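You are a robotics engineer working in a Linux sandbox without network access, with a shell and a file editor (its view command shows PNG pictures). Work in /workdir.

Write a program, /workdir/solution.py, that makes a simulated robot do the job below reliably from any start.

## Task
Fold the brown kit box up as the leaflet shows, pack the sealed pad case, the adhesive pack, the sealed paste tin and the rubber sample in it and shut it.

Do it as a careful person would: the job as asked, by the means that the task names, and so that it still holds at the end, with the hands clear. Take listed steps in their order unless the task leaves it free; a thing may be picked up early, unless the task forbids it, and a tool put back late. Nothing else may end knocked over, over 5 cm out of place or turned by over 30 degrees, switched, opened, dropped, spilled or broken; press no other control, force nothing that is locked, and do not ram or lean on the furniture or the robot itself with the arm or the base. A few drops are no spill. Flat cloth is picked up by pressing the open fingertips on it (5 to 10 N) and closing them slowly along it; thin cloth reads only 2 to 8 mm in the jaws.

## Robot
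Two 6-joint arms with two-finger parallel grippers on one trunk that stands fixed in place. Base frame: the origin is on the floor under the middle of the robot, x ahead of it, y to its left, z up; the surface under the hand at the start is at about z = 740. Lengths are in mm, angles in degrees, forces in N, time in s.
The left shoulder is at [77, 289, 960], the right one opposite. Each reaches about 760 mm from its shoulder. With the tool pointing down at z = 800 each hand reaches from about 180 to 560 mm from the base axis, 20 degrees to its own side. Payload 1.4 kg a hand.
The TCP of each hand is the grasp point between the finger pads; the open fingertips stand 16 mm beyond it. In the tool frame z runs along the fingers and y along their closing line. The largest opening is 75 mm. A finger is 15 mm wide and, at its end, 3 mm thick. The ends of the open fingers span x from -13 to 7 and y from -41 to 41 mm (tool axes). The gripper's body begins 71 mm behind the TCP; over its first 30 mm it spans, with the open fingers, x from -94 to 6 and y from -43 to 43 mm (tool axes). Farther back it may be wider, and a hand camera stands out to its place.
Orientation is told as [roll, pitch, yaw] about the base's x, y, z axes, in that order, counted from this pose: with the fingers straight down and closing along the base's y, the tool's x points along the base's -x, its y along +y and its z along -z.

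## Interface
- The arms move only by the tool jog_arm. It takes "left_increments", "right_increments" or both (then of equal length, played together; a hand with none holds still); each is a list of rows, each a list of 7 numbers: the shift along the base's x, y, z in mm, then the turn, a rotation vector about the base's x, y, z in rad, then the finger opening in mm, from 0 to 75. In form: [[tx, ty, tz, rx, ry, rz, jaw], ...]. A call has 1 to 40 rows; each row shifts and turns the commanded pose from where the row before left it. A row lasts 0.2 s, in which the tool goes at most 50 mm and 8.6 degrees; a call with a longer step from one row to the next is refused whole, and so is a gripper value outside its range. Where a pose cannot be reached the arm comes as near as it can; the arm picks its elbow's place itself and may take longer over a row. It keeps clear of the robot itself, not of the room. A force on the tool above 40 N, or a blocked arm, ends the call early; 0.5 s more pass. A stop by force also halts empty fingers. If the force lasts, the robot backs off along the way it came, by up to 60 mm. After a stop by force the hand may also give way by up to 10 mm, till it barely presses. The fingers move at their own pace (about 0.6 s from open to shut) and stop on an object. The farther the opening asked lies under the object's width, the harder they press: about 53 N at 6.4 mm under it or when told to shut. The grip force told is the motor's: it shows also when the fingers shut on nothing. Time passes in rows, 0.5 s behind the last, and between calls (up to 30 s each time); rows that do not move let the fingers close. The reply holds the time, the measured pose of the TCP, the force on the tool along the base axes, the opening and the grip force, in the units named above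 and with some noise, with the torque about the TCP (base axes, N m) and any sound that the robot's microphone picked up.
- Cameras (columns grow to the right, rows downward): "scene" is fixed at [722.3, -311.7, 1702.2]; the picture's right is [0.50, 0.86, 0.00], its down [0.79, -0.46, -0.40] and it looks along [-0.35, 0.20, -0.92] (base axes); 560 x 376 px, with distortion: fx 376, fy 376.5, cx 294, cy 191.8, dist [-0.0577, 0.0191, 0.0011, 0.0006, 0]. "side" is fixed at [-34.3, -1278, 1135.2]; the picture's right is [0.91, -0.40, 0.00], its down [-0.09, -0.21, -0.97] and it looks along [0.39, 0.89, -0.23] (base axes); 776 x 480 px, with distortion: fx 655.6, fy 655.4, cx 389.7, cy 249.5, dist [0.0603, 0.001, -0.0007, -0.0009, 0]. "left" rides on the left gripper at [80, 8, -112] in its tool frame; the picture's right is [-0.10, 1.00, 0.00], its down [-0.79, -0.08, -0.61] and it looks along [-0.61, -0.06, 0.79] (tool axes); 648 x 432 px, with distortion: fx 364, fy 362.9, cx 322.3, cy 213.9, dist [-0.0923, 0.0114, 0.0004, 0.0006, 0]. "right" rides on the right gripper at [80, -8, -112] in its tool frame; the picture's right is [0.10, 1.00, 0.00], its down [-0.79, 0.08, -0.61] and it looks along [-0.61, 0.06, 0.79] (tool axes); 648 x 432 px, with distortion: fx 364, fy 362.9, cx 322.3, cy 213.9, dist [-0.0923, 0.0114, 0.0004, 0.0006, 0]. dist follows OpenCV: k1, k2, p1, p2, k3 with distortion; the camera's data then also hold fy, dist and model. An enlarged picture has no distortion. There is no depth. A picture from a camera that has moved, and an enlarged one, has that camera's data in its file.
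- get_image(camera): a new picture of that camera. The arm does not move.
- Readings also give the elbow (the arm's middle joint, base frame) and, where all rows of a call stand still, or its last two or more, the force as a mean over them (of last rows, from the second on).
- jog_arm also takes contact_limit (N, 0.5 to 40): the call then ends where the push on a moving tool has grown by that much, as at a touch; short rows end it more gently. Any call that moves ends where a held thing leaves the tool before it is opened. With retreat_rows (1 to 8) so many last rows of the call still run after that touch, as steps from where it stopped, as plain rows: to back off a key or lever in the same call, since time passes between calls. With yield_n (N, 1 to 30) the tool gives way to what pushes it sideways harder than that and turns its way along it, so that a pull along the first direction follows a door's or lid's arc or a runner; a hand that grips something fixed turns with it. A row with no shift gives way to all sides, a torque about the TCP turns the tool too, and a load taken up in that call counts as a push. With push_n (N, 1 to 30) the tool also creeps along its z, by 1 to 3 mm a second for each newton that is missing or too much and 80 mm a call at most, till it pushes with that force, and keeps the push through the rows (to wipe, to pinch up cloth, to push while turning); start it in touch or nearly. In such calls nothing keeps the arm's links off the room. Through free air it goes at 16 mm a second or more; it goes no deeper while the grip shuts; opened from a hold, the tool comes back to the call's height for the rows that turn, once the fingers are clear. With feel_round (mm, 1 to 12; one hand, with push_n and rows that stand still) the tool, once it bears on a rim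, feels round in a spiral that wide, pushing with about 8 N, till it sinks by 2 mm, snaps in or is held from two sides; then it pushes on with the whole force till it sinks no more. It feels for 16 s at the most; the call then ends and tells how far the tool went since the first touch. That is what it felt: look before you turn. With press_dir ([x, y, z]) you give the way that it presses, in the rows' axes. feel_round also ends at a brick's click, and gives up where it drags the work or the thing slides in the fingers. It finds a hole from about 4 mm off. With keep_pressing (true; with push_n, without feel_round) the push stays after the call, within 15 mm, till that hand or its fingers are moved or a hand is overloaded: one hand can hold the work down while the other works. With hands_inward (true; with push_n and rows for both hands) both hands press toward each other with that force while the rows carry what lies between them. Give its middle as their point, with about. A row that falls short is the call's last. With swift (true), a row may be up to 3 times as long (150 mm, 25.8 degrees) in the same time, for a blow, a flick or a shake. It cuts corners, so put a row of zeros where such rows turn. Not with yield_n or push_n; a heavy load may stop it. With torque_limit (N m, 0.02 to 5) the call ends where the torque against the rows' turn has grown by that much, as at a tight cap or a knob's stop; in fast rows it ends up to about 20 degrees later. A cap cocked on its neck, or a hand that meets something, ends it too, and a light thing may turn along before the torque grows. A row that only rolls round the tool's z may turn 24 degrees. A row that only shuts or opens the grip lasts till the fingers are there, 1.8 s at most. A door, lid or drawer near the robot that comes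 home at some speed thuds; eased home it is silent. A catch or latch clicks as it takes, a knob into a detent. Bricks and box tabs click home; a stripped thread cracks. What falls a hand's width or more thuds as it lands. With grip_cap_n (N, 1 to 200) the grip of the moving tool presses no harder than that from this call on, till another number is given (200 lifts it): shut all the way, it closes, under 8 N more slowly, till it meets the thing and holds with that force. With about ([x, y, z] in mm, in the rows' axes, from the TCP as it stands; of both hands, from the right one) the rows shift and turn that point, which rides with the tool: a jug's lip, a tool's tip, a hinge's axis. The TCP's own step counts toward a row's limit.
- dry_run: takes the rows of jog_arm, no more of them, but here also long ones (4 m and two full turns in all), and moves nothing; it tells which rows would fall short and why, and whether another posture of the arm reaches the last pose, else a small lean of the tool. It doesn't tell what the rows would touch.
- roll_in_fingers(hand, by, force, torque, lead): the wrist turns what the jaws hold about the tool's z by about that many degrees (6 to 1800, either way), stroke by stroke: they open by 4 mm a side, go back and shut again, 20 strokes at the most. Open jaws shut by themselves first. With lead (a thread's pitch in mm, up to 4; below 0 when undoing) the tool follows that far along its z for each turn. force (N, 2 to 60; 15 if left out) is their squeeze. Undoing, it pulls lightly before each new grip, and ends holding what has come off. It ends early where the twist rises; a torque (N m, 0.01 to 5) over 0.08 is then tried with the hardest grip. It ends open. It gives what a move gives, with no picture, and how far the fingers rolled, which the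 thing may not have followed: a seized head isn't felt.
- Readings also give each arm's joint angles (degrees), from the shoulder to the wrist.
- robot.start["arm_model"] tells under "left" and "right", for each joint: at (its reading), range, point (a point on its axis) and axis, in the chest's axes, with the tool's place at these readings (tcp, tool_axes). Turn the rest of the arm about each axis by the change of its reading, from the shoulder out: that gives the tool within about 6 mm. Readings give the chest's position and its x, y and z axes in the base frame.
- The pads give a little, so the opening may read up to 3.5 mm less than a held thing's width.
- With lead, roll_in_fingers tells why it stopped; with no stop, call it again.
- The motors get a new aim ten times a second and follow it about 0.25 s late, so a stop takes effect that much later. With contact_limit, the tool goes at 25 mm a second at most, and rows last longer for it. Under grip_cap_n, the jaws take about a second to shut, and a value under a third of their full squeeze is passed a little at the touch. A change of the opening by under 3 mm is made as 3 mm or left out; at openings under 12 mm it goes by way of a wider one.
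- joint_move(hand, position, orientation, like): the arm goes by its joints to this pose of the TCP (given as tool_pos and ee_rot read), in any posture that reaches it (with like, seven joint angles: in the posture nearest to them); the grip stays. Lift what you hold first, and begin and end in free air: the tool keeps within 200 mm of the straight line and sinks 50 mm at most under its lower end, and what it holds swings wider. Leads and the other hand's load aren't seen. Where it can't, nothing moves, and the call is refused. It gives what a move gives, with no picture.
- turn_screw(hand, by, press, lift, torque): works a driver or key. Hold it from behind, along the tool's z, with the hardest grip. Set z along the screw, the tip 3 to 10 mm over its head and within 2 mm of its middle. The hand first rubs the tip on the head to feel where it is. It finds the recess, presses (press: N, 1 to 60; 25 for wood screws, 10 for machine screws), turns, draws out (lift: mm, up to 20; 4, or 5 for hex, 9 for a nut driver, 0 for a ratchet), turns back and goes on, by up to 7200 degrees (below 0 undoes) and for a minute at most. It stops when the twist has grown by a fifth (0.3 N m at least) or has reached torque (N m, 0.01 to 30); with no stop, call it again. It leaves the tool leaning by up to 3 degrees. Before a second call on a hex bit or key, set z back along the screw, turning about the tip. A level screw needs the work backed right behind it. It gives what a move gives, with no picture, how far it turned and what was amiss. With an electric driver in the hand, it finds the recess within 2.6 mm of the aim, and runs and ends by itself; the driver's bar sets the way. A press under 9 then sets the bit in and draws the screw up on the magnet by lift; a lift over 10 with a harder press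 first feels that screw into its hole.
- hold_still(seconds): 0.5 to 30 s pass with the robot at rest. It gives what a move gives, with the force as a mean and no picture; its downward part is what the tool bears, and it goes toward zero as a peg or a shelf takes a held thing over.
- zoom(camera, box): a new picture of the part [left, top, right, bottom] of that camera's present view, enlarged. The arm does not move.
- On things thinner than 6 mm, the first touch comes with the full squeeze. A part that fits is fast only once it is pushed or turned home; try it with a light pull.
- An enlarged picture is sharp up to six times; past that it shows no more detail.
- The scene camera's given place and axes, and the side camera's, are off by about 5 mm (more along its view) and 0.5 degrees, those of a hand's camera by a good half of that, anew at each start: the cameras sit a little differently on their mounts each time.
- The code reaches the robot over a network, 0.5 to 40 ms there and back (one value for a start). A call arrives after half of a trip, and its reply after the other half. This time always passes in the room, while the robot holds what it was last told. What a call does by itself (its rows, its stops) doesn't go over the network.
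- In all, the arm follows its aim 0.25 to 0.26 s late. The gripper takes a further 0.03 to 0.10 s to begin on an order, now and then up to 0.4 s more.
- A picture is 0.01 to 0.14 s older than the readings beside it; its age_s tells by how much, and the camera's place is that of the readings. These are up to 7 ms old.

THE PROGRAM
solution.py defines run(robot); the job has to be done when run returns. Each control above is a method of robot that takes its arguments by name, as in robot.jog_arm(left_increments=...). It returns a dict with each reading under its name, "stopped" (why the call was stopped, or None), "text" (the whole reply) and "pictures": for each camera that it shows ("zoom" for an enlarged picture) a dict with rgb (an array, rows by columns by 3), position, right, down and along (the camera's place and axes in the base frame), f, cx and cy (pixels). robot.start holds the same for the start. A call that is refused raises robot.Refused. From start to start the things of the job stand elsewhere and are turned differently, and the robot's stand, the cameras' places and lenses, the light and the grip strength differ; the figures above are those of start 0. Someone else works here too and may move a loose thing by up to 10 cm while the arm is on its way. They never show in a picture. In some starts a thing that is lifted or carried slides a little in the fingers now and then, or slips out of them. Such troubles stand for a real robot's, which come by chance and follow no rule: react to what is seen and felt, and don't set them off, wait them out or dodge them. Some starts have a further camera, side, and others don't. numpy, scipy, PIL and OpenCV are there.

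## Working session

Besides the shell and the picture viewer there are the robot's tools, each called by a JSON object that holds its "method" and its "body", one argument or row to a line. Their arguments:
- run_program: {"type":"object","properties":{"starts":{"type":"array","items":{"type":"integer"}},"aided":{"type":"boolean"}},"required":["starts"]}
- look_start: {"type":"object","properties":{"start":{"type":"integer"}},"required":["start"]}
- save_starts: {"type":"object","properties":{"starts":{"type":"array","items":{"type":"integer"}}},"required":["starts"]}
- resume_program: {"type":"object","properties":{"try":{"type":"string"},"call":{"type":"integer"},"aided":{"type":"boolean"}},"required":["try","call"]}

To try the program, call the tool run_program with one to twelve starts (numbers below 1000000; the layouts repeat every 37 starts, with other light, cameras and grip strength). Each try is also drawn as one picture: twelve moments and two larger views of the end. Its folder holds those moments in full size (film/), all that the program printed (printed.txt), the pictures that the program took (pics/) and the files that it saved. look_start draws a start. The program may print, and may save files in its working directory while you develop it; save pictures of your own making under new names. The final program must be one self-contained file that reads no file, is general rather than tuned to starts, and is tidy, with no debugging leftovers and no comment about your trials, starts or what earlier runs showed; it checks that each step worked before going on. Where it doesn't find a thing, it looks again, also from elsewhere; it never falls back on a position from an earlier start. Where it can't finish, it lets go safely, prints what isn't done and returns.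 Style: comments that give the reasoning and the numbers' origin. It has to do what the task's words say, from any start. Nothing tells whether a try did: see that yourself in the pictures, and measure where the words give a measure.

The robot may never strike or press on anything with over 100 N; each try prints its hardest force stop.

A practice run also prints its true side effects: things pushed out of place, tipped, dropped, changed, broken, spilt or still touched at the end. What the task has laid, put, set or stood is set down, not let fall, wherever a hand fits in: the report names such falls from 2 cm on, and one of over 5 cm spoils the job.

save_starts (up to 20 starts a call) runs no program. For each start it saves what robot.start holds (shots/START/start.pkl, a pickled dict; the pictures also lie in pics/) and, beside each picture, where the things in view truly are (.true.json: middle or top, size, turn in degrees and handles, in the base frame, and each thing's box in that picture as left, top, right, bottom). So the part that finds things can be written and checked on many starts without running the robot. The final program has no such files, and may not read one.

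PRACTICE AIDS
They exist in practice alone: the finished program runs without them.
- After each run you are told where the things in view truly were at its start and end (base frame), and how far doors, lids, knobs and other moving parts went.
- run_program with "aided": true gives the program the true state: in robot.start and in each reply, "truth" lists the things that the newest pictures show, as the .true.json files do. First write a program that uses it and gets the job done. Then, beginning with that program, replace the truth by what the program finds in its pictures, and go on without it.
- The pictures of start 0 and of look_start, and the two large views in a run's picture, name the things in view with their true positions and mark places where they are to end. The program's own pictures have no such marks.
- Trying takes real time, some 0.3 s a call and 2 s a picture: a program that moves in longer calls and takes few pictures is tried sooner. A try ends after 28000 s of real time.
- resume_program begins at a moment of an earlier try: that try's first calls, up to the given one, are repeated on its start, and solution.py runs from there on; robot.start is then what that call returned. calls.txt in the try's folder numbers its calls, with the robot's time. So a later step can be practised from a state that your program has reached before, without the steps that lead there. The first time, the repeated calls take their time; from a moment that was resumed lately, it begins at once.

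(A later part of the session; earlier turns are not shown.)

```bash
cd /workdir; cat dev/dbg2.py dev/f1.py dev/dry.py dev/off.py b3.sh dev/dryall.sh dev/lg.sh dev/ed.py
```

```text
import pickle,base64,time,zlib
np.set_printoptions(precision=1,suppress=True,linewidth=200)
TN={'right side':'near','left side':'far','right front ear':'near front ear','right back ear':'near back ear','left front ear':'far front ear','left back ear':'far back ear',
 'front wall':'front','wall top':'top','inner wall':'inner','back wall':'back','lid':'lid','lid flap':'flap','right lid wing':'near wing','left lid wing':'far wing'}
DBG=dict(trace=None,looks=False)
import builtins,traceback
LOGF=open('log.txt','w')
def print(*a,**k): builtins.print(*a,**k,file=LOGF); LOGF.flush()
def say(*a): print(*a); builtins.print(*a)
class Counted:
    def __init__(s,r,n0): s._r=r; s.n=n0; s.start=r.start; s.Refused=r.Refused; s.T={}; s.note(r.start)
    def note(s,rep):
        s.now={t['name']:t for t in rep.get('truth',[])}; s.T.update(s.now); s.t=rep.get('time_s',getattr(s,'t',0))
        for k,v in rep.items():
            if 'sound' in k or 'hear' in k or 'micro' in k: print('   SOUND',k,v,s.t)
    def __getattr__(s,k):
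        f=getattr(s._r,k)
        def g(**kw):
            s.n+=1; rep=f(**kw); s.note(rep); return rep
        return g
def hinges(b,now=False): return {TN[n[14:]]:t['now'] for n,t in (b.robot.now if now else b.robot.T).items() if 'now' in t and n[14:] in TN}
def short(n): return ''.join(w[0] for w in n.split()) if ' ' in n else n
def ang(b,*names):
    d=hinges(b); return ' '.join('%s=%.0f'%(short(n),d[n]) for n in (names or [n for n in HINGES if abs(d.get(n,0))>1.5]) if n in d)
def errs(b):
    d=hinges(b,True); a=b.room.box.angles.get
    return ' '.join('%s:%.0f/%.0f~%.0f'%(short(n),a(n),d[n],b.belief.doubt(n)) for n in d if abs(a(n)-d[n])>3.5 and abs(a(n)-d[n])>1.5*b.belief.doubt(n))
def ck(b,name):
    pickle.dump(dict(n=b.robot.n,t=b.robot.t,a={h:b.arms[h].__dict__ for h in HANDS},T=b.robot.T,x=b.belief.x,P=b.belief.P,loose=b.belief.loose,clicks=b.clicks,bench=tuple(b.room.bench),extra=getattr(b,'extra',{}),things={k:t.__dict__ for k,t in b.room.things.items()}),open('ck_%s.pkl'%name,'wb')); print('CK',name,b.robot.n,'t%.0f'%b.robot.t)
def restore(b,st):
    b.arms={}; b.clicks=st.get('clicks',0); b.extra=st['extra']
    for h in HANDS: b.arms[h]=Arm.__new__(Arm); b.arms[h].adrift=False; b.arms[h].__dict__.update(st['a'][h])
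    b.room=Room(b.arms); b.belief=Belief(); b.belief.x,b.belief.P=st['x'],st['P']; b.belief.loose=st.get('loose',b.belief.loose); b.room.bench=Bench(*st['bench']); b.believe()
    for k,d in st.get('things',{}).items(): b.room.things[k]=Thing.__new__(Thing); b.room.things[k].__dict__.update(d)
def rig(robot):
    sts=[pickle.loads(zlib.decompress(base64.b64decode(c))) for c in ([CK] if isinstance(CK,str) else CK or [])]
    def off(st):
        if 't' in st and 'time_s' in robot.start: return abs(st['t']-robot.start['time_s'])/3
        pics=robot.start.get('pictures',{})
        return min([norm(np.array(pics[h]['position'])-st['a'][h]['p']-st['a'][h]['R']@MOUNT[h][0]) for h in HANDS if h in pics] or [99]) if 'left_tool_pos' not in robot.start else sum(norm(np.array(robot.start[h+'_tool_pos'])-st['a'][h]['p']+st['a'][h]['R']@TIP) for h in HANDS)
    st=min(sts,key=off) if sts else None
    if len(sts)>1: print('ck off',[round(off(s),1) for s in sts])
    r=Counted(robot,st['n'] if st else 0)
    if st is None:
        b=Rig(r); b.extra={}; return b
    b=Rig.__new__(Rig); b.robot=r; b.reply=robot.start; r.T={**st['T'],**r.T}; restore(b,st)
    return b
_send,_update,_look=Rig.send,Belief.update,Rig.look
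def _s(b,h,*a,**k):
    try: _send(b,h,*a,**k)
    finally:
        t=DBG['trace'] and DBG['trace'](b)
        if t: print('  ',t)
LOG=[]
def _u(bel,pic,*a,**k):
    x,P=bel.x.copy(),bel.P.copy(); f=_update(bel,pic,*a,**k); LOG.append((pic.camera,pic.links,np.packbits(pic.free>0),x,P.astype(np.float32),bel.x.copy(),DBG.get('n'))); return f
_picture=Rig.picture
def _p(b,*a,**k): p=_picture(b,*a,**k); DBG['n']=(p.position,hinges(b,True)); return p
def _l(b,cam,*a,**k):
    f=_look(b,cam,*a,**k); e=errs(b)
    if DBG['looks'] or f is None or e and DBG.get('errs'): print('   look',b.robot.n,cam,'%.2f'%f.share if f else 'FAILED',e)
    return f
def dump(): open('looks.pkl','wb').write(zlib.compress(pickle.dumps(LOG)))
Rig.send,Belief.update,Rig.look,Rig.picture=_s,_u,_l,_p
CAMS={}
def zoom_at(b,cam,P,half):
    if cam not in CAMS: CAMS[cam]=b.robot.get_image(camera=cam)['pictures'][cam]
    pic=CAMS[cam]; C=(P-pic['position'])@np.stack([pic['right'],pic['down'],pic['along']],1); u,v=pic['f']*C[:2]/C[2]+[pic['cx'],pic['cy']]; w=half*pic['f']/C[2]; a=pic['rgb'].shape[0]/pic['rgb'].shape[1]
    return b.robot.zoom(camera=cam,box=[float(u-w),float(v-w*a),float(u+w),float(v+w*a)])['pictures']['zoom']
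def state(b,h,name):
    A=b.arms[h]; p,R=A.pose(); o,ax=b.room.box.crease(name); out,up=cross(UP,ax),UP; e=R[:,1]*np.sign(R[:,1]@out); i=p-e*A.gap/2-o
    return 'r%.0f i%.0f,%.0f gap%.1f g%.0f F%.0f a%.0f'%(atan(e@up,e@out),-i@out,i@up+1.5,A.gap,A.grip,-A.force()[2],hinges(b).get(name,np.nan))
def tipzoom(b,h,out,half=22,both=False):
    A=b.arms[h]; R=A.pose()[1]; s=0 if both else np.sign(R[:,1]@out); place,axes=MOUNT[h]; pic=b.robot.start.get('pictures',{}).get(h) or dict(f=364,cx=322,cy=214)
    C=(np.array([0,s*A.gap/2,-4.])-place)@axes; u,v=pic['f']*C[:2]/C[2]+[pic['cx'],pic['cy']]; w=half*pic['f']/C[2]
    b.robot.zoom(camera=h,box=[float(u-w),float(v-w*2/3),float(u+w),float(v+w*2/3)])

MODE=[0]
def tpose(b):
    t=b.robot.T.get('brown kit box'); return np.r_[t['centre'][:2],wrap(t['yaw']+180)] if t and 'yaw' in t else np.zeros(3)
def logged(f,label,what):
    def g(b,*a):
        p0=tpose(b); S=[]; mv=b.move
        def move(h,*x,**k):
            try: mv(h,*x,**k)
            finally: A=b.arms[h]; S.append('%.0f/%.0f/%s'%(A.gap,A.grip,what(b,a,p0)))
        b.move=move
        try: return f(b,*a)
        finally: del b.move; print(label(*a),'|',*S,'=>',what(b,a,p0),'d',*np.round(tpose(b)-p0).astype(int),'t%.0f'%b.robot.t)
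    return g
def hs(b,*n): d=hinges(b); return ','.join('%.0f'%d.get(k,np.nan) for k in n)
pinch=logged(pinch,lambda n,k,*g:'%s %s %s'%(k.__name__,short(n),g),lambda b,a,p:hs(b,*(('front','top','inner') if a[0]=='top' else a[:1])))
shift=logged(shift,lambda g,grip:'shift %s %s'%(g.round(),grip),lambda b,a,p:hs(b,a[1][0]))
fold_ear=logged(fold_ear,lambda n,g,pin:'ear %s %s %s'%(short(n),g,pin),lambda b,a,p:hs(b,a[0],PANELS[a[0]].parent)+',y%.0f'%(tpose(b)-p)[2])
def truthify(b,*names):
    d=hinges(b)
    for n in names or d: b.belief.folded(n,d[n],1.5)
    b.belief.moved(4); b.believe()
def mv(b,h,ks,*a,**k):
    for _ in range(3):
        try: return b.move(h,ks,*a,**k)
        except Stopped as e:
            print(str(e)[:70])
            if 'held thing' not in str(e): return
def closeview(b,h,P,want,n=1500):
    """pose whose camera sees P from about direction `want` (from P to camera)"""
    rg=np.random.default_rng(0); arm=b.arms[h]; place,axes=MOUNT[h]; out=[]
    for dx,dy,z,spin,tilt,side in rg.uniform([-150,-200,0,-180,0,0],[150,50,150,180,45,360],(n*4,6)):
        p=P+[dx,dy,z]; R=tool(spin,tilt,side); c=p+R@place; C=(P-c)@(R@axes)
        if C[2]<50 or abs(C[0]/C[2])>.6 or not -.45<C[1]/C[2]<.1: continue
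        d=norm(c-P); out.append((d+600*(1-(c-P)@want/d),Key(p,R,75)))
    for s,k in sorted(out,key=lambda o:o[0]):
        if b.room.margin(h,[k],need=15)>15 and b.route(h,k)[0]>8: print('view',round(s)); return k
def hz(b,h,P,half):
    pic=b.picture(h); eye,axes=b.belief.camera(pic); C=(P-eye)@axes; u,v=364*C[:2]/C[2]+[322,214]; w=half*364/C[2]
    b.robot.zoom(camera=h,box=[float(u-w),float(v-w*2/3),float(u+w),float(v+w*2/3)])
def H(b): d=hinges(b); return ','.join('%.1f'%d[k] for k in ('front','top','inner','near','far','near front ear','far front ear'))

def traced(f,what):
    def g(b,*a):
        p0=tpose(b); mv=b.move; print(f.__name__,*[x.name+str(x.pose.round()) if isinstance(x,Thing) else round(x) if isinstance(x,float) else x for x in a],'n%d'%b.robot.n,b.room.box.pose.round(),end='\n    ')
        def move(h,ks,*x,**k):
            try: mv(h,ks,*x,**k)
            finally: print(h[0]+'%.0f'%b.arms[h].gap,what(b),end=' | ')
        b.move=move
        try: return f(b,*a)
        finally: del b.move; print('=>',what(b),'d',*(tpose(b)-p0).astype(int),'t%.0f'%b.robot.t)
    return g
def LID_(b): return hs(b,'back','lid','flap')
lift_lid=traced(lift_lid,LID_); tuck_lid=traced(tuck_lid,LID_); roll_front=traced(roll_front,lambda b:hs(b,'front','top','inner'))
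_carry=traced(carry,lambda b:'')
def tthing(b,n):
    t=b.robot.T.get(n) or b.robot.T.get('sealed '+n); return np.r_[t['centre'],t.get('yaw',0)].round() if t else None
def carry(b,thing,*a):
    t0=tthing(b,thing.name); r=_carry(b,thing,*a); print('    true',t0,'->',tthing(b,thing.name),'hoped',r.pose.round()); return r
_mr=make_room
def make_room(b,planner,*a,**k):
    t=time.process_time()
    try: return _mr(b,planner,*a,**k)
    except Trouble: print('   no room at',b.room.box.pose.round(),b.room.bench,{short(k):round(v) for k,v in b.room.box.angles.items() if v>3}); raise
    finally: t=time.process_time()-t; t>25 and print('   cpu',planner.__name__,round(t))
def run(robot):
    b=rig(robot); DBG['errs']=1; done=b.extra.setdefault('done',0)
    try:
        for i,(what,step) in list(enumerate(STEPS))[done:globals().get('LAST',9)]:
            trouble=attempt(b,step)
            if trouble: ck(b,'fail'); say('STOP',what,trouble); break
            b.extra['done']=i+1; print('==',what,ang(b),b.room.box.pose.round(),tpose(b).round()); ck(b,str(i+1))
        else:
            clear_hands(b); b.picture('scene'); say('DONE',ang(b))
        zoom_at(b,'scene',b.room.box.point(0,0,30),220)
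    except Exception: say(traceback.format_exc()[-900:]); ck(b,'fail')
    dump()
# runs solution.py against a purely kinematic stand-in:  dry.py [layouts]
import runpy,numpy as np,sys,os,time
os.makedirs('/tmp/dry',exist_ok=True); os.chdir('/tmp/dry')
G=runpy.run_path('/workdir/solution.py')['run'].__globals__
exec(open('/workdir/dev/tl.py').read())
exec(open('/workdir/dev/furn.py').read())
class Fake:
    Refused=KeyboardInterrupt
    def __init__(s): s.start={}; s.b=None; s.t=0; s.w=2.2
    def rep(s):
        d={'stopped':None,'time_s':s.t}
        for h,a in s.b.arms.items():
            p,R=G['fk'](h,a.goal)[:2]; d[h+'_tool_pos']=p-R@G['TIP']; d[h+'_ee_rot']=G['Rotation'].from_matrix(R@G['DOWN'].T).as_euler('xyz',degrees=True); d[h+'_finger_gap']=(a.jaw+3*(a.jaw<7)) if a.jaw else s.w; d[h+'_grip_force']=0
            d[h+'_contact_force']=[0,0,0]; d[h+'_joint angles']=[0]*7
        s.b.clicks+=1
        return d
    def jog_arm(s,**k): s.t+=.5+.2*max(len(v) for n,v in k.items() if 'incr' in n); return s.rep()
    def joint_move(s,**k): return s.rep()
    def hold_still(s,seconds): s.t+=seconds; return s.rep()
def look(b,cam,*a):
    b.belief.P*=1e-6; b.believe(); return G['Fit'](0,0,0,1.,np.full(15,20),np.full(15,20))
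rig0=G['rig']
def rig(r):
    if G['CK']: b=rig0(r)
    else:
        s,th=load(LAYOUT); c,y=boxpose(th); r.start=s; b=G['Rig'](G['Counted'](r,0)); b.belief.moved(0,[*c,G['wrap'](np.degrees(y))]); b.believe(); furnish(b,LAYOUT,th,G); f.b=b; b.extra={'done':1}
        for h in G['HANDS']: b.travel(h,G['PARK'][h])
    f.b=b; return b
c0=G['carry']
def carry(b,thing,sure,hand,tilt,width,*a):
    f.w=width
    try: return c0(b,thing,sure,hand,tilt,width,*a)
    finally: f.w=2.2
def attempt(b,step):
    try: step(b)
    except G['Trouble'] as e: return e
G.update(rig=rig,carry=carry,attempt=attempt,hinges=lambda b,now=False:dict(b.room.box.angles),ck=lambda b,n:None,zoom_at=lambda *a:None,dump=lambda:None,spot=lambda b,p,names=():set(names)&set(b.room.things),tthing=lambda b,n:0)
G['LAST']=int(os.environ.get('LAST',9)); G['Rig'].look=look; G['Rig'].picture=G['Rig'].glance=lambda *a:None
lw=G['Lift'].work
def work(s,b): lw(s,b); b.belief.folded(s.name,15,3)
G['Lift'].work=work
for LAYOUT in map(int,sys.argv[1:] or [16]):
    G['LOGF']=open('log%d.txt'%LAYOUT,'w'); print(LAYOUT,end=' '); t=time.time(); f=Fake(); G['run'](f); print('   cpu %.0f sim %.0f'%(time.time()-t,f.t),flush=True)
import sys,pickle,glob,json,time
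for f in sorted(glob.glob('/workdir/src/[0-9]*.py')): exec(compile(open(f).read(),f,'exec'))
np.set_printoptions(precision=1,suppress=True,linewidth=200)
exec(open('/workdir/dev/tl.py').read())
class FR:
    def __init__(s,st): s.start=st
def setpose(a,key):
    q=link_angles(a.hand,key.p,key.R,a.cal)[0]; a.q=a.goal=q; a.aim=q+give(a.hand,q,key.wrench); a.jaw=key.jaw; a.p,a.R=fk(a.hand,q)[:2]; a.sent=(a.p,a.R)
exec(open('/workdir/dev/furn.py').read())
def fake(i):
    s,th=load(i); c,y=boxpose(th); b=Rig(FR(s)); b.room.box=Box([*c,wrap(np.degrees(y))]); furnish(b,i,th)
    for h in HANDS: setpose(b.arms[h],PARK[h])
    return b
def overlay(bel,pic,fit=None):
    eye,axes=bel.camera(pic); e=visible_edges(bel.box(),eye); q=pic.pixels(e.point,eye,axes)
    im=((np.exp(pic.logs)-12)*(.6+.4*pic.free[...,None])).clip(0,255).astype(np.uint8)[...,::-1].copy()
    for (x,y),w,o in zip(q,e.wide,e.outline): cv2.circle(im,(int(x*8),int(y*8)),9,(0,0,255) if w else (255,0,255) if o else (255,80,0),-1,cv2.LINE_AA,3)
    return im
def sheet(ims,cols,w=480):
    ims=[cv2.resize(a,(w,w*2//3),interpolation=cv2.INTER_AREA) for a in ims]
    while len(ims)%cols: ims.append(ims[0]*0)
    cv2.imwrite('/tmp/m.png',np.vstack([np.hstack(ims[i:i+cols]) for i in range(0,len(ims),cols)]))
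import zlib,os
def looks(run):
    d=sorted(glob.glob(f'/workdir/runs/{run}*'))[0]; L=pickle.loads(zlib.decompress(open(d+'/looks.pkl','rb').read())); J=[]
    for f in sorted(glob.glob(d+'/pics/*.json'),key=lambda f:int(os.path.basename(f).split('_')[0])):
        if 'true' in f or 'zoom' in f: continue
        j=json.load(open(f)); J.append((f,j))
    out=[]; k=0
    for cam,links,free,x,P,x1,(pos,truth) in L:
        m=[i for i in range(len(J)) if J[i][0].endswith(cam+'.json') and norm(np.array(J[i][1]['position'])-pos)<.08]
        if not m or cam=='scene': out.append(None); continue
        i=next((i for i in m if i>k),m[-1]); k=i; f,j=J[i]
        def make(f=f,j=j,cam=cam,links=links,free=free,x=x,P=P):
            j=dict(j,rgb=cv2.imread(f[:-4]+'png')[...,::-1]); p=Picture(cam,j); p.links=links; p.free=np.unpackbits(free)[:p.free.size].reshape(p.free.shape).astype(np.float32)
            b=Belief(); b.x,b.P=x.copy(),P.astype(float); return p,b
        out.append((os.path.basename(f)[:-5],make,truth,x1))
    return [o for o in out if o]
def ckload(run,name):
    st=pickle.load(open(sorted(glob.glob(f'/workdir/runs/{run}*'))[0]+f'/ck_{name}.pkl','rb')); b=Rig.__new__(Rig); b.arms={}
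    for h in HANDS: b.arms[h]=Arm.__new__(Arm); b.arms[h].__dict__.update(st['a'][h])
    b.room=Room(b.arms); b.belief=Belief(); b.belief.x,b.belief.P=st['x'],st['P']; b.room.bench=Bench(*st['bench']); b.believe()
    for k,d in st.get('things',{}).items(): b.room.things[k]=Thing.__new__(Thing); b.room.things[k].__dict__.update(d)
    return b
def JT(hand,q):
    p,R,P,A=fk(hand,q); return np.concatenate([cross(A,p-R@TIP-P)/1000,A],-1)
# b3.sh exp run:ck ...   embeds several checkpoints; the harness picks the one that matches the resumed moment
cd /workdir; cat src/[0-9]*.py dev/dbg2.py dev/$1.py > solution.py; shift
python3 - "$@" >> solution.py <<'P'
import zlib,base64,glob,sys
L=[base64.b64encode(zlib.compress(open(sorted(glob.glob('runs/%s*'%a.split(':')[0]),key=len)[0]+'/ck_%s.pkl'%a.split(':')[1],'rb').read())).decode() for a in sys.argv[1:]]
print('CK=%r'%(L or None))
P
python3 -c "import ast;ast.parse(open('solution.py').read())"
# dryall.sh LAST layouts...   two processes; summary in /tmp/dry/out{0,1}.txt
cd /workdir; L=$1; shift; A=""; B=""; i=0
for x in "$@"; do if [ $((i%2)) = 0 ]; then A="$A $x"; else B="$B $x"; fi; i=$((i+1)); done
export OMP_NUM_THREADS=1 OPENBLAS_NUM_THREADS=1
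LAST=$L python3 dev/dry.py $A > /tmp/dry/out0.txt 2>&1 &
LAST=$L python3 dev/dry.py $B > /tmp/dry/out1.txt 2>&1
wait; cat /tmp/dry/out0.txt /tmp/dry/out1.txt | tr '\n' ' ' | sed 's/DONE [^c]*cpu/ok cpu/g; s/sim \([0-9]*\) /sim \1\n/g' | cut -c1-400
# lg.sh run start [width]: compact log
sed 's/|.*=>/=>/; s/'"'"'//g; s/right/R/g; s/left/L/g; s/, /,/g' /workdir/runs/$1_start$2/log.txt | grep -v '^CK\|^ *look.*~' | cut -c1-${3:-130}
def sub(f,a,b,n=1):
    f='/workdir/'+f; s=open(f).read(); assert a in s,(f,a); open(f,'w').write(s.replace(a,b,n))
def cut(f,a,b,new):
    f='/workdir/'+f; s=open(f).read(); i=s.index(a); j=s.index(b,i) if b else len(s); open(f,'w').write(s[:i]+new+s[j:])
```

```bash
cd /workdir; cat dev/furn.py dev/tl.py; sed -n 1,279p src/4a_see.py | grep -n "def \|^class \|^[A-Z_]* =" ; for s in 0 17 1; do echo "--- $s"; sh dev/lg.sh 098 $s 150 | tail -n 42; done
```

```text
def furnish(b,i,th,G=globals()):
    x,y=b.room.box.pose[:2]; e,k=pickle.load(open('/workdir/dev/bench.pkl','rb'))[i]; e=e if i==31 else k-347
    b.room.bench=G['Bench'](x+e,x+e+347,y-350)
    for n in G['KINDS']:
        T=th.get(n) or th.get('sealed '+n)
        if T: b.room.things[n]=G['Thing'](n,[*T['centre'][:2],T['yaw']])
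import pickle,json,glob,numpy as np,cv2,sys
sys.path.insert(0,'/workdir/dev')
def load(i):
    s=pickle.load(open(f'/workdir/shots/{i}/start.pkl','rb')); th={}
    for f in glob.glob(f'/workdir/shots/{i}/pics/*.true.json'):
        for t in json.load(open(f))['things']: th[t['name']]=t
    return s,th
def boxpose(th):
    b=th['brown kit box']; c=np.array(b['centre'][:2])
    d=np.array(th['brown kit box wall top']['centre'][:2])-np.array(th['brown kit box back wall']['centre'][:2])
    return c,np.arctan2(d[1],d[0])-np.pi/2
6:MOUNT = {'left': (np.array([80, 8, -128.]), turn(np.degrees([-.4964, -.5474, 1.6015]))),
8:CARD_TAN = .42    # card is this much redder than the grey bench, as log(R/B), under any colour cast
11:class Picture:
14:    def __init__(self, camera, data):
29:    def pixels(self, points, eye, axes):
33:    def hide(self, balls, radii, eye, axes):
41:def sample(image, pixels):
45:def make_marks():
57:def carries(hinge, name):
62:CARRIES = np.array([[carries(hinge, name) for hinge in HINGES] for name in PANELS])
66:def visible_edges(box, eye):
99:def edge_noise(pixel_mm, wide, outline):
105:GOOD_FIT = .6    # the share of the outline that has to be found
108:def fit_edges(picture, eye, axes, angles, spread, change):
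149:def in_sight(points):
156:class Belief:
163:    def __init__(self):
170:    def box(self):
173:    def doubt(self, name):
176:    def loosen(self, part, spread):
179:    def moved(self, mm, pose=None):
185:    def folded(self, name, angle, spread):
190:    def locked(self, *names):
196:    def camera(self, picture, x=None):
204:    def update(self, picture, tries=6):
206:        def relative(x):
212:        def change_for(x):
216:        def linear(x):
243:    def doubt_after(self, hand, key):
256:    def search(self, pictures, reach, swing):
--- 0
== roll the front wall over front=90 top=90 inner=89 near=89 nfe=90 nbe=80 far=89 ffe=90 fbe=91 [ 438. -145.   -2.] [ 430. -144.   -2.]
Lift nw (R,0,1,40) => 16 d -1 0 0 t845
Lift fw (R,0,1,40) => 10 d -1 1 0 t866
Lift fw (R,0,1,40) => 22 d -3 0 0 t895
Climb fw (R,0,1,59) => 46 d -11 3 -4 t936
Climb fw (R,-30,-1,56) => 86 d 0 -1 1 t968
shift [ 418. -132.    0.] (near,0,1,0) => 89 d -3 8 5 t988
R hand: stopped in row 2 (R hand): the force on the tool passed its limit at 40 N (the readings are from after the stop); the commanded pose is now th
Climb nw (R,0,1,40) => 17 d 4 -1 0 t1007
Climb nw (R,0,1,40) => 75 d -2 0 0 t1037
Flatten nw (R,0,1,40) => 94 d 1 1 0 t1080
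Lift flap (R,55,-1,40) => 16 d -1 -2 0 t1103
Climb flap (R,0,-1,2) => 52 d -5 11 1 t1128
== fold the wings and the flap front=90 top=90 inner=89 flap=52 near=89 nfe=90 nbe=81 nw=94 far=89 ffe=90 fbe=91 fw=85 [ 415. -126.    1.] [ 408. -124
lift_lid -15 (-30,84) n532 [ 415. -126.    1.]
    l51 0,-0,52 => 1,26,50 d 3 1 0 t1180
lift_lid -15 (-30,84) n552 [ 417. -125.    1.]
    l50 1,26,50 => 0,27,51 d 2 1 0 t1224
lift_lid -15 (-30,84) n568 [ 420. -123.    1.]
    l50 0,27,51 => 0,28,51 d 1 2 -1 t1268
trouble: the lid does not stay up
lift_lid -15 (-30,84) n586 [ 417. -121.    0.]
    l50 0,19,42 | l9 0,19,42 | l9 0,19,42 | r0 1,75,49 | r0 1,28,52 | l9 0,28,52 | l50 0,28,52 | l50 0,28,52 |    look 602 L 0.91 inner:90/93~0
=> 0,19,52 d 1 3 0 t1317
lift_lid -15 (-30,84) n602 [ 419. -119.   -0.]
l50 0,19,52 | l9 0,19,52 | l9 0,19,52 | r0 0,74,53 | r0 0,29,52 | l9 -0,29,52 | l50 0,29,52 | l50 0,29,52 |    look 618 L 0.92 top:90/86~0 inner:90/94
=> 0,29,52 d -2 4 -1 t1366
lift_lid -15 (-30,84) n620 [ 417. -116.   -1.]
l50 0,29,52 | l9 0,29,52 | l9 0,29,52 | r0 0,76,48 | r0 0,29,52 | l9 0,29,52 | l51 0,29,52 | l51 0,29,52 |    look 636 L 0.97 nw:90/94~1 top:90/84~0
=> 0,19,42 d 0 1 -1 t1418
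trouble: the lid does not stay up
lift_lid -15 (-22,84) n638 [ 416. -114.   -2.]
l49 0,19,42 | l9 0,19,42 | l9 0,19,42 | r0 0,74,49 | r0 0,30,52 | l9 -0,30,52 | l50 0,30,52 | l50 0,30,52 |    look 654 L 0.91 top:90/84~0 inner:90/95
=> 0,30,42 d 2 3 0 t1466
lift_lid -15 (-22,84) n654 [ 418. -111.   -2.]
l50 0,30,42 | l9 0,30,42 | l9 0,30,42 | r0 0,74,48 | r0 0,30,52 | l9 0,30,52 | l50 0,30,52 | l50 0,30,52 |    look 670 L 0.88 top:90/83~0 inner:90/96~
=> 0,30,52 d 0 4 0 t1513
lift_lid -15 (-22,84) n672 [ 417. -109.   -3.]
l50 0,30,52 | l9 0,30,52 | l9 0,30,52 | r0 0,75,51 | r0 0,29,52 | l9 -0,29,52 | l50 0,29,52 | l50 0,29,52 |    look 688 L 0.98 top:90/83~0 inner:90/96
=> 0,29,52 d 1 5 -1 t1559
trouble: the lid does not stay up
STOP raise the lid the lid does not stay up
--- 17
Lift nw (R,0,1,28) => 21 d 0 -1 0 t846
R hand: stopped in row 3 (R hand): the force on the tool passed its limit at 40 N (the readings are from after the stop); the commanded pose is now th
Climb nw (R,0,1,22) => 34 d 15 -1 1 t878
Climb nw (R,0,1,22) => 60 d 5 1 2 t930
shift [ 514. -104.  -12.] (near,0,1,0) => 90 d 12 20 -12 t962
Flatten nw (R,0,-1,30) => 96 d 0 0 0 t999
Lift flap (R,55,-1,40) => 20 d 0 -3 0 t1022
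Climb flap (R,55,-1,2) => 53 d 5 7 -1 t1051
shift [ 428. -104.    0.] (near,0,1,0) => 89 d -91 -7 12 t1068
Lift fw (R,0,1,40) => 19 d 1 -1 1 t1094
Climb fw (R,-30,-1,59) => 88 d 6 1 0 t1127
== fold the wings and the flap front=90 top=92 inner=87 flap=53 near=89 nfe=90 nbe=81 nw=96 far=90 ffe=90 fbe=91 fw=88 [ 438. -110.    0.] [ 434. -110
lift_lid -15 (-30,84) n541 [ 438. -110.    0.]
    l51 0,-0,53 => 1,27,53 d 3 -2 -1 t1177
lift_lid -15 (-30,84) n559 [ 441. -112.   -0.]
    l50 1,27,53 | l9 1,27,53 | l9 1,27,53 | r0 1,73,66 | r0 1,27,52 | l9 1,27,52 | l50 1,27,52 | l50 1,27,52 |    look 575 L 0.89 nw:92/96~1
=> 1,19,52 d 1 0 0 t1222
lift_lid -15 (-30,84) n575 [ 443. -109.   -1.]
    l50 1,19,52 | l9 1,19,52 | l9 1,19,52 | r0 1,75,62 | r0 1,28,52 | l9 0,28,52 | l50 0,28,52 | l50 0,28,52 |    look 591 L 0.97 nw:92/95~1
=> 0,17,52 d 1 3 -1 t1265
trouble: the lid does not stay up
lift_lid -15 (-30,84) n593 [ 441. -108.   -2.]
    l51 0,17,42 | l9 0,17,42 | l9 0,17,42 | r0 0,77,48 | r0 0,28,53 | l9 0,28,53 | l50 0,28,53 | l50 0,28,53 |    look 609 L 0.96 nw:91/95~1
=> 0,28,53 d 3 -2 -1 t1314
lift_lid -15 (-30,84) n609 [ 445. -110.   -3.]
    l49 0,28,53 | l9 0,28,53 | l9 -0,28,53 | r0 -0,77,48 | r0 -0,30,53 | l9 -0,30,53 | l50 -0,30,53 | l50 -0,30,53 |    look 625 L 0.75 top:89/86~0 in
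=> -0,30,53 d 1 -1 -1 t1356
lift_lid -15 (-30,84) n625 [ 446. -111.   -4.]
l49 -0,30,53 | l9 0,30,53 | l9 -0,30,53 | r0 1,79,48 | r0 1,30,53 | l9 -0,30,53 | l50 0,30,53 | l50 0,30,53 |    look 641 L 0.94 top:89/85~0 inner:89/
=> 0,30,53 d 0 2 -2 t1401
trouble: the lid does not stay up
lift_lid -15 (-30,84) n643 [ 446. -110.   -6.]
l51 0,18,42 | l9 0,18,42 | l9 -0,18,42 | r0 -1,79,48 | r0 -1,30,53 | l9 0,30,53 | l50 0,30,53 | l50 0,30,53 |    look 659 L 0.94 top:89/84~0 inner:89/
=> 0,30,53 d 1 0 -1 t1448
lift_lid -15 (-30,84) n659 [ 445. -109.   -6.]
l50 0,30,53 | l9 0,30,53 | l9 -0,30,53 | r0 -1,79,48 | r0 -1,31,53 | l9 -2,31,53 | l50 -1,31,53 | l50 -1,31,53 |    look 675 L 0.88 top:89/83~0 inner:
=> -1,31,53 d 2 -1 0 t1490
lift_lid -15 (-30,84) n675 [ 449. -109.   -7.]
l49 -1,31,53 | l9 -0,31,53 | l9 -0,31,53 | r0 -2,79,48 | r0 -2,34,53 | l9 -0,34,53 | l50 -0,34,53 | l50 -0,34,53 |    look 691 L 0.91 nw:91/95~0 top:8
=> -0,34,42 d -1 3 -1 t1534
trouble: the lid does not stay up
STOP raise the lid the lid does not stay up
--- 1
trouble: no free way for the R hand
   SOUND heard click,click 787.7
== roll the front wall over front=90 top=90 inner=89 near=89 nfe=90 nbe=93 far=89 ffe=90 fbe=92 [ 505. -187.    1.] [ 502. -188.    1.]
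Lift nw (R,0,1,28) => 13 d 0 0 0 t830
Lift nw (R,0,1,28) => 18 d -1 0 0 t853
Lift flap (R,55,-1,40) => 14 d -1 -3 0 t873
Lift flap (R,55,-1,40) => 24 d 0 -2 0 t894
Climb flap (R,55,-1,2) => 50 d 3 12 -1 t922
Climb nw (R,0,1,22) => 64 d -2 -2 1 t965
shift [ 466. -178.    0.] (near,0,1,0) => 89 d -34 5 -1 t989
Flatten nw (R,0,1,30) => 78 d 6 1 1 t1026
Flatten nw (R,0,1,30) => 95 d 2 0 -1 t1065
shift [ 427. -178.    0.] (near,0,1,0) => 90 d -49 -1 -1 t1080
Lift fw (R,0,1,40) => 9 d 1 0 0 t1105
Lift fw (R,0,1,40) => 24 d -2 0 0 t1128
Climb fw (R,-30,-1,59) => 40 d -13 7 -6 t1174
Climb fw (R,0,-1,52) => 72 d 3 0 -1 t1225
trouble: cannot make out the box (far wing)
Climb fw (R,0,-1,52) => 84 d 5 1 0 t1263
Climb fw (R,-30,-1,56) => 87 d 4 3 0 t1292
== fold the wings and the flap front=90 top=90 inner=89 flap=49 near=89 nfe=90 nbe=92 nw=95 far=89 ffe=90 fbe=91 fw=87 [ 424. -165.   -8.] [ 424. -167
lift_lid -30 (-30,84) n624 [ 424. -165.   -8.]
    l50 0,-0,49 => 40,3,49 d 1 0 -1 t1349
== raise the lid front=90 top=89 inner=90 back=40 lid=3 flap=49 near=89 nfe=90 nbe=92 nw=95 far=89 ffe=90 fbe=91 fw=87 [ 426. -165.   -9.] [ 425. -167
shift [407. -78.   0.] (near,0,1,0) => 90 d -19 84 8 t1387
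carry pad case[616.  26.   4.] False L 42 46 -8 pad case[367. -53. 269.] 269 n658 [406. -83.  -1.]
    l72  =>  d -2 1 1 t1428
    true [615.  25. 749.   4.] -> [361. -49. 752. -89.] hoped [367. -53. 269.]
carry adhesive pack[530. 101.  77.] False L 25 32 -103 adhesive pack[ 447. -122.  495.] 315 n687 [407. -82.   0.]
    l58  =>  d 0 0 0 t1481
    true [528. 100. 750.  77.] -> [ 439. -117.  753.  135.] hoped [ 447. -123.  495.]
carry paste tin[700.  98. -65.] False L 48 46 -18 paste tin[487. 408.  23.] 23 n716 [406. -82.   0.]
    =>  d 0 0 0 t1497
    true [696.  97. 749. -62.] -> [696.  97. 749. -62.] hoped [700.  98. -65.]
carry paste tin[699.  98.   1.] True L 48 46 -18 paste tin[487. 408.  23.] 23 n720 [406. -82.   0.]
    l72  | l72  | l45  | l44  | l44  | l44  | l44  |    SOUND heard thud,thud 1532.3
l57  =>  d 0 0 0 t1534
    true [696.  97. 749. -62.] -> [473. 401.   9. -22.] hoped [487. 408.  23.]
trouble: the paste tin is not to be seen
trouble: the paste tin is not to be seen
trouble: the paste tin is not to be seen
STOP pack the four things the paste tin is not to be seen
```

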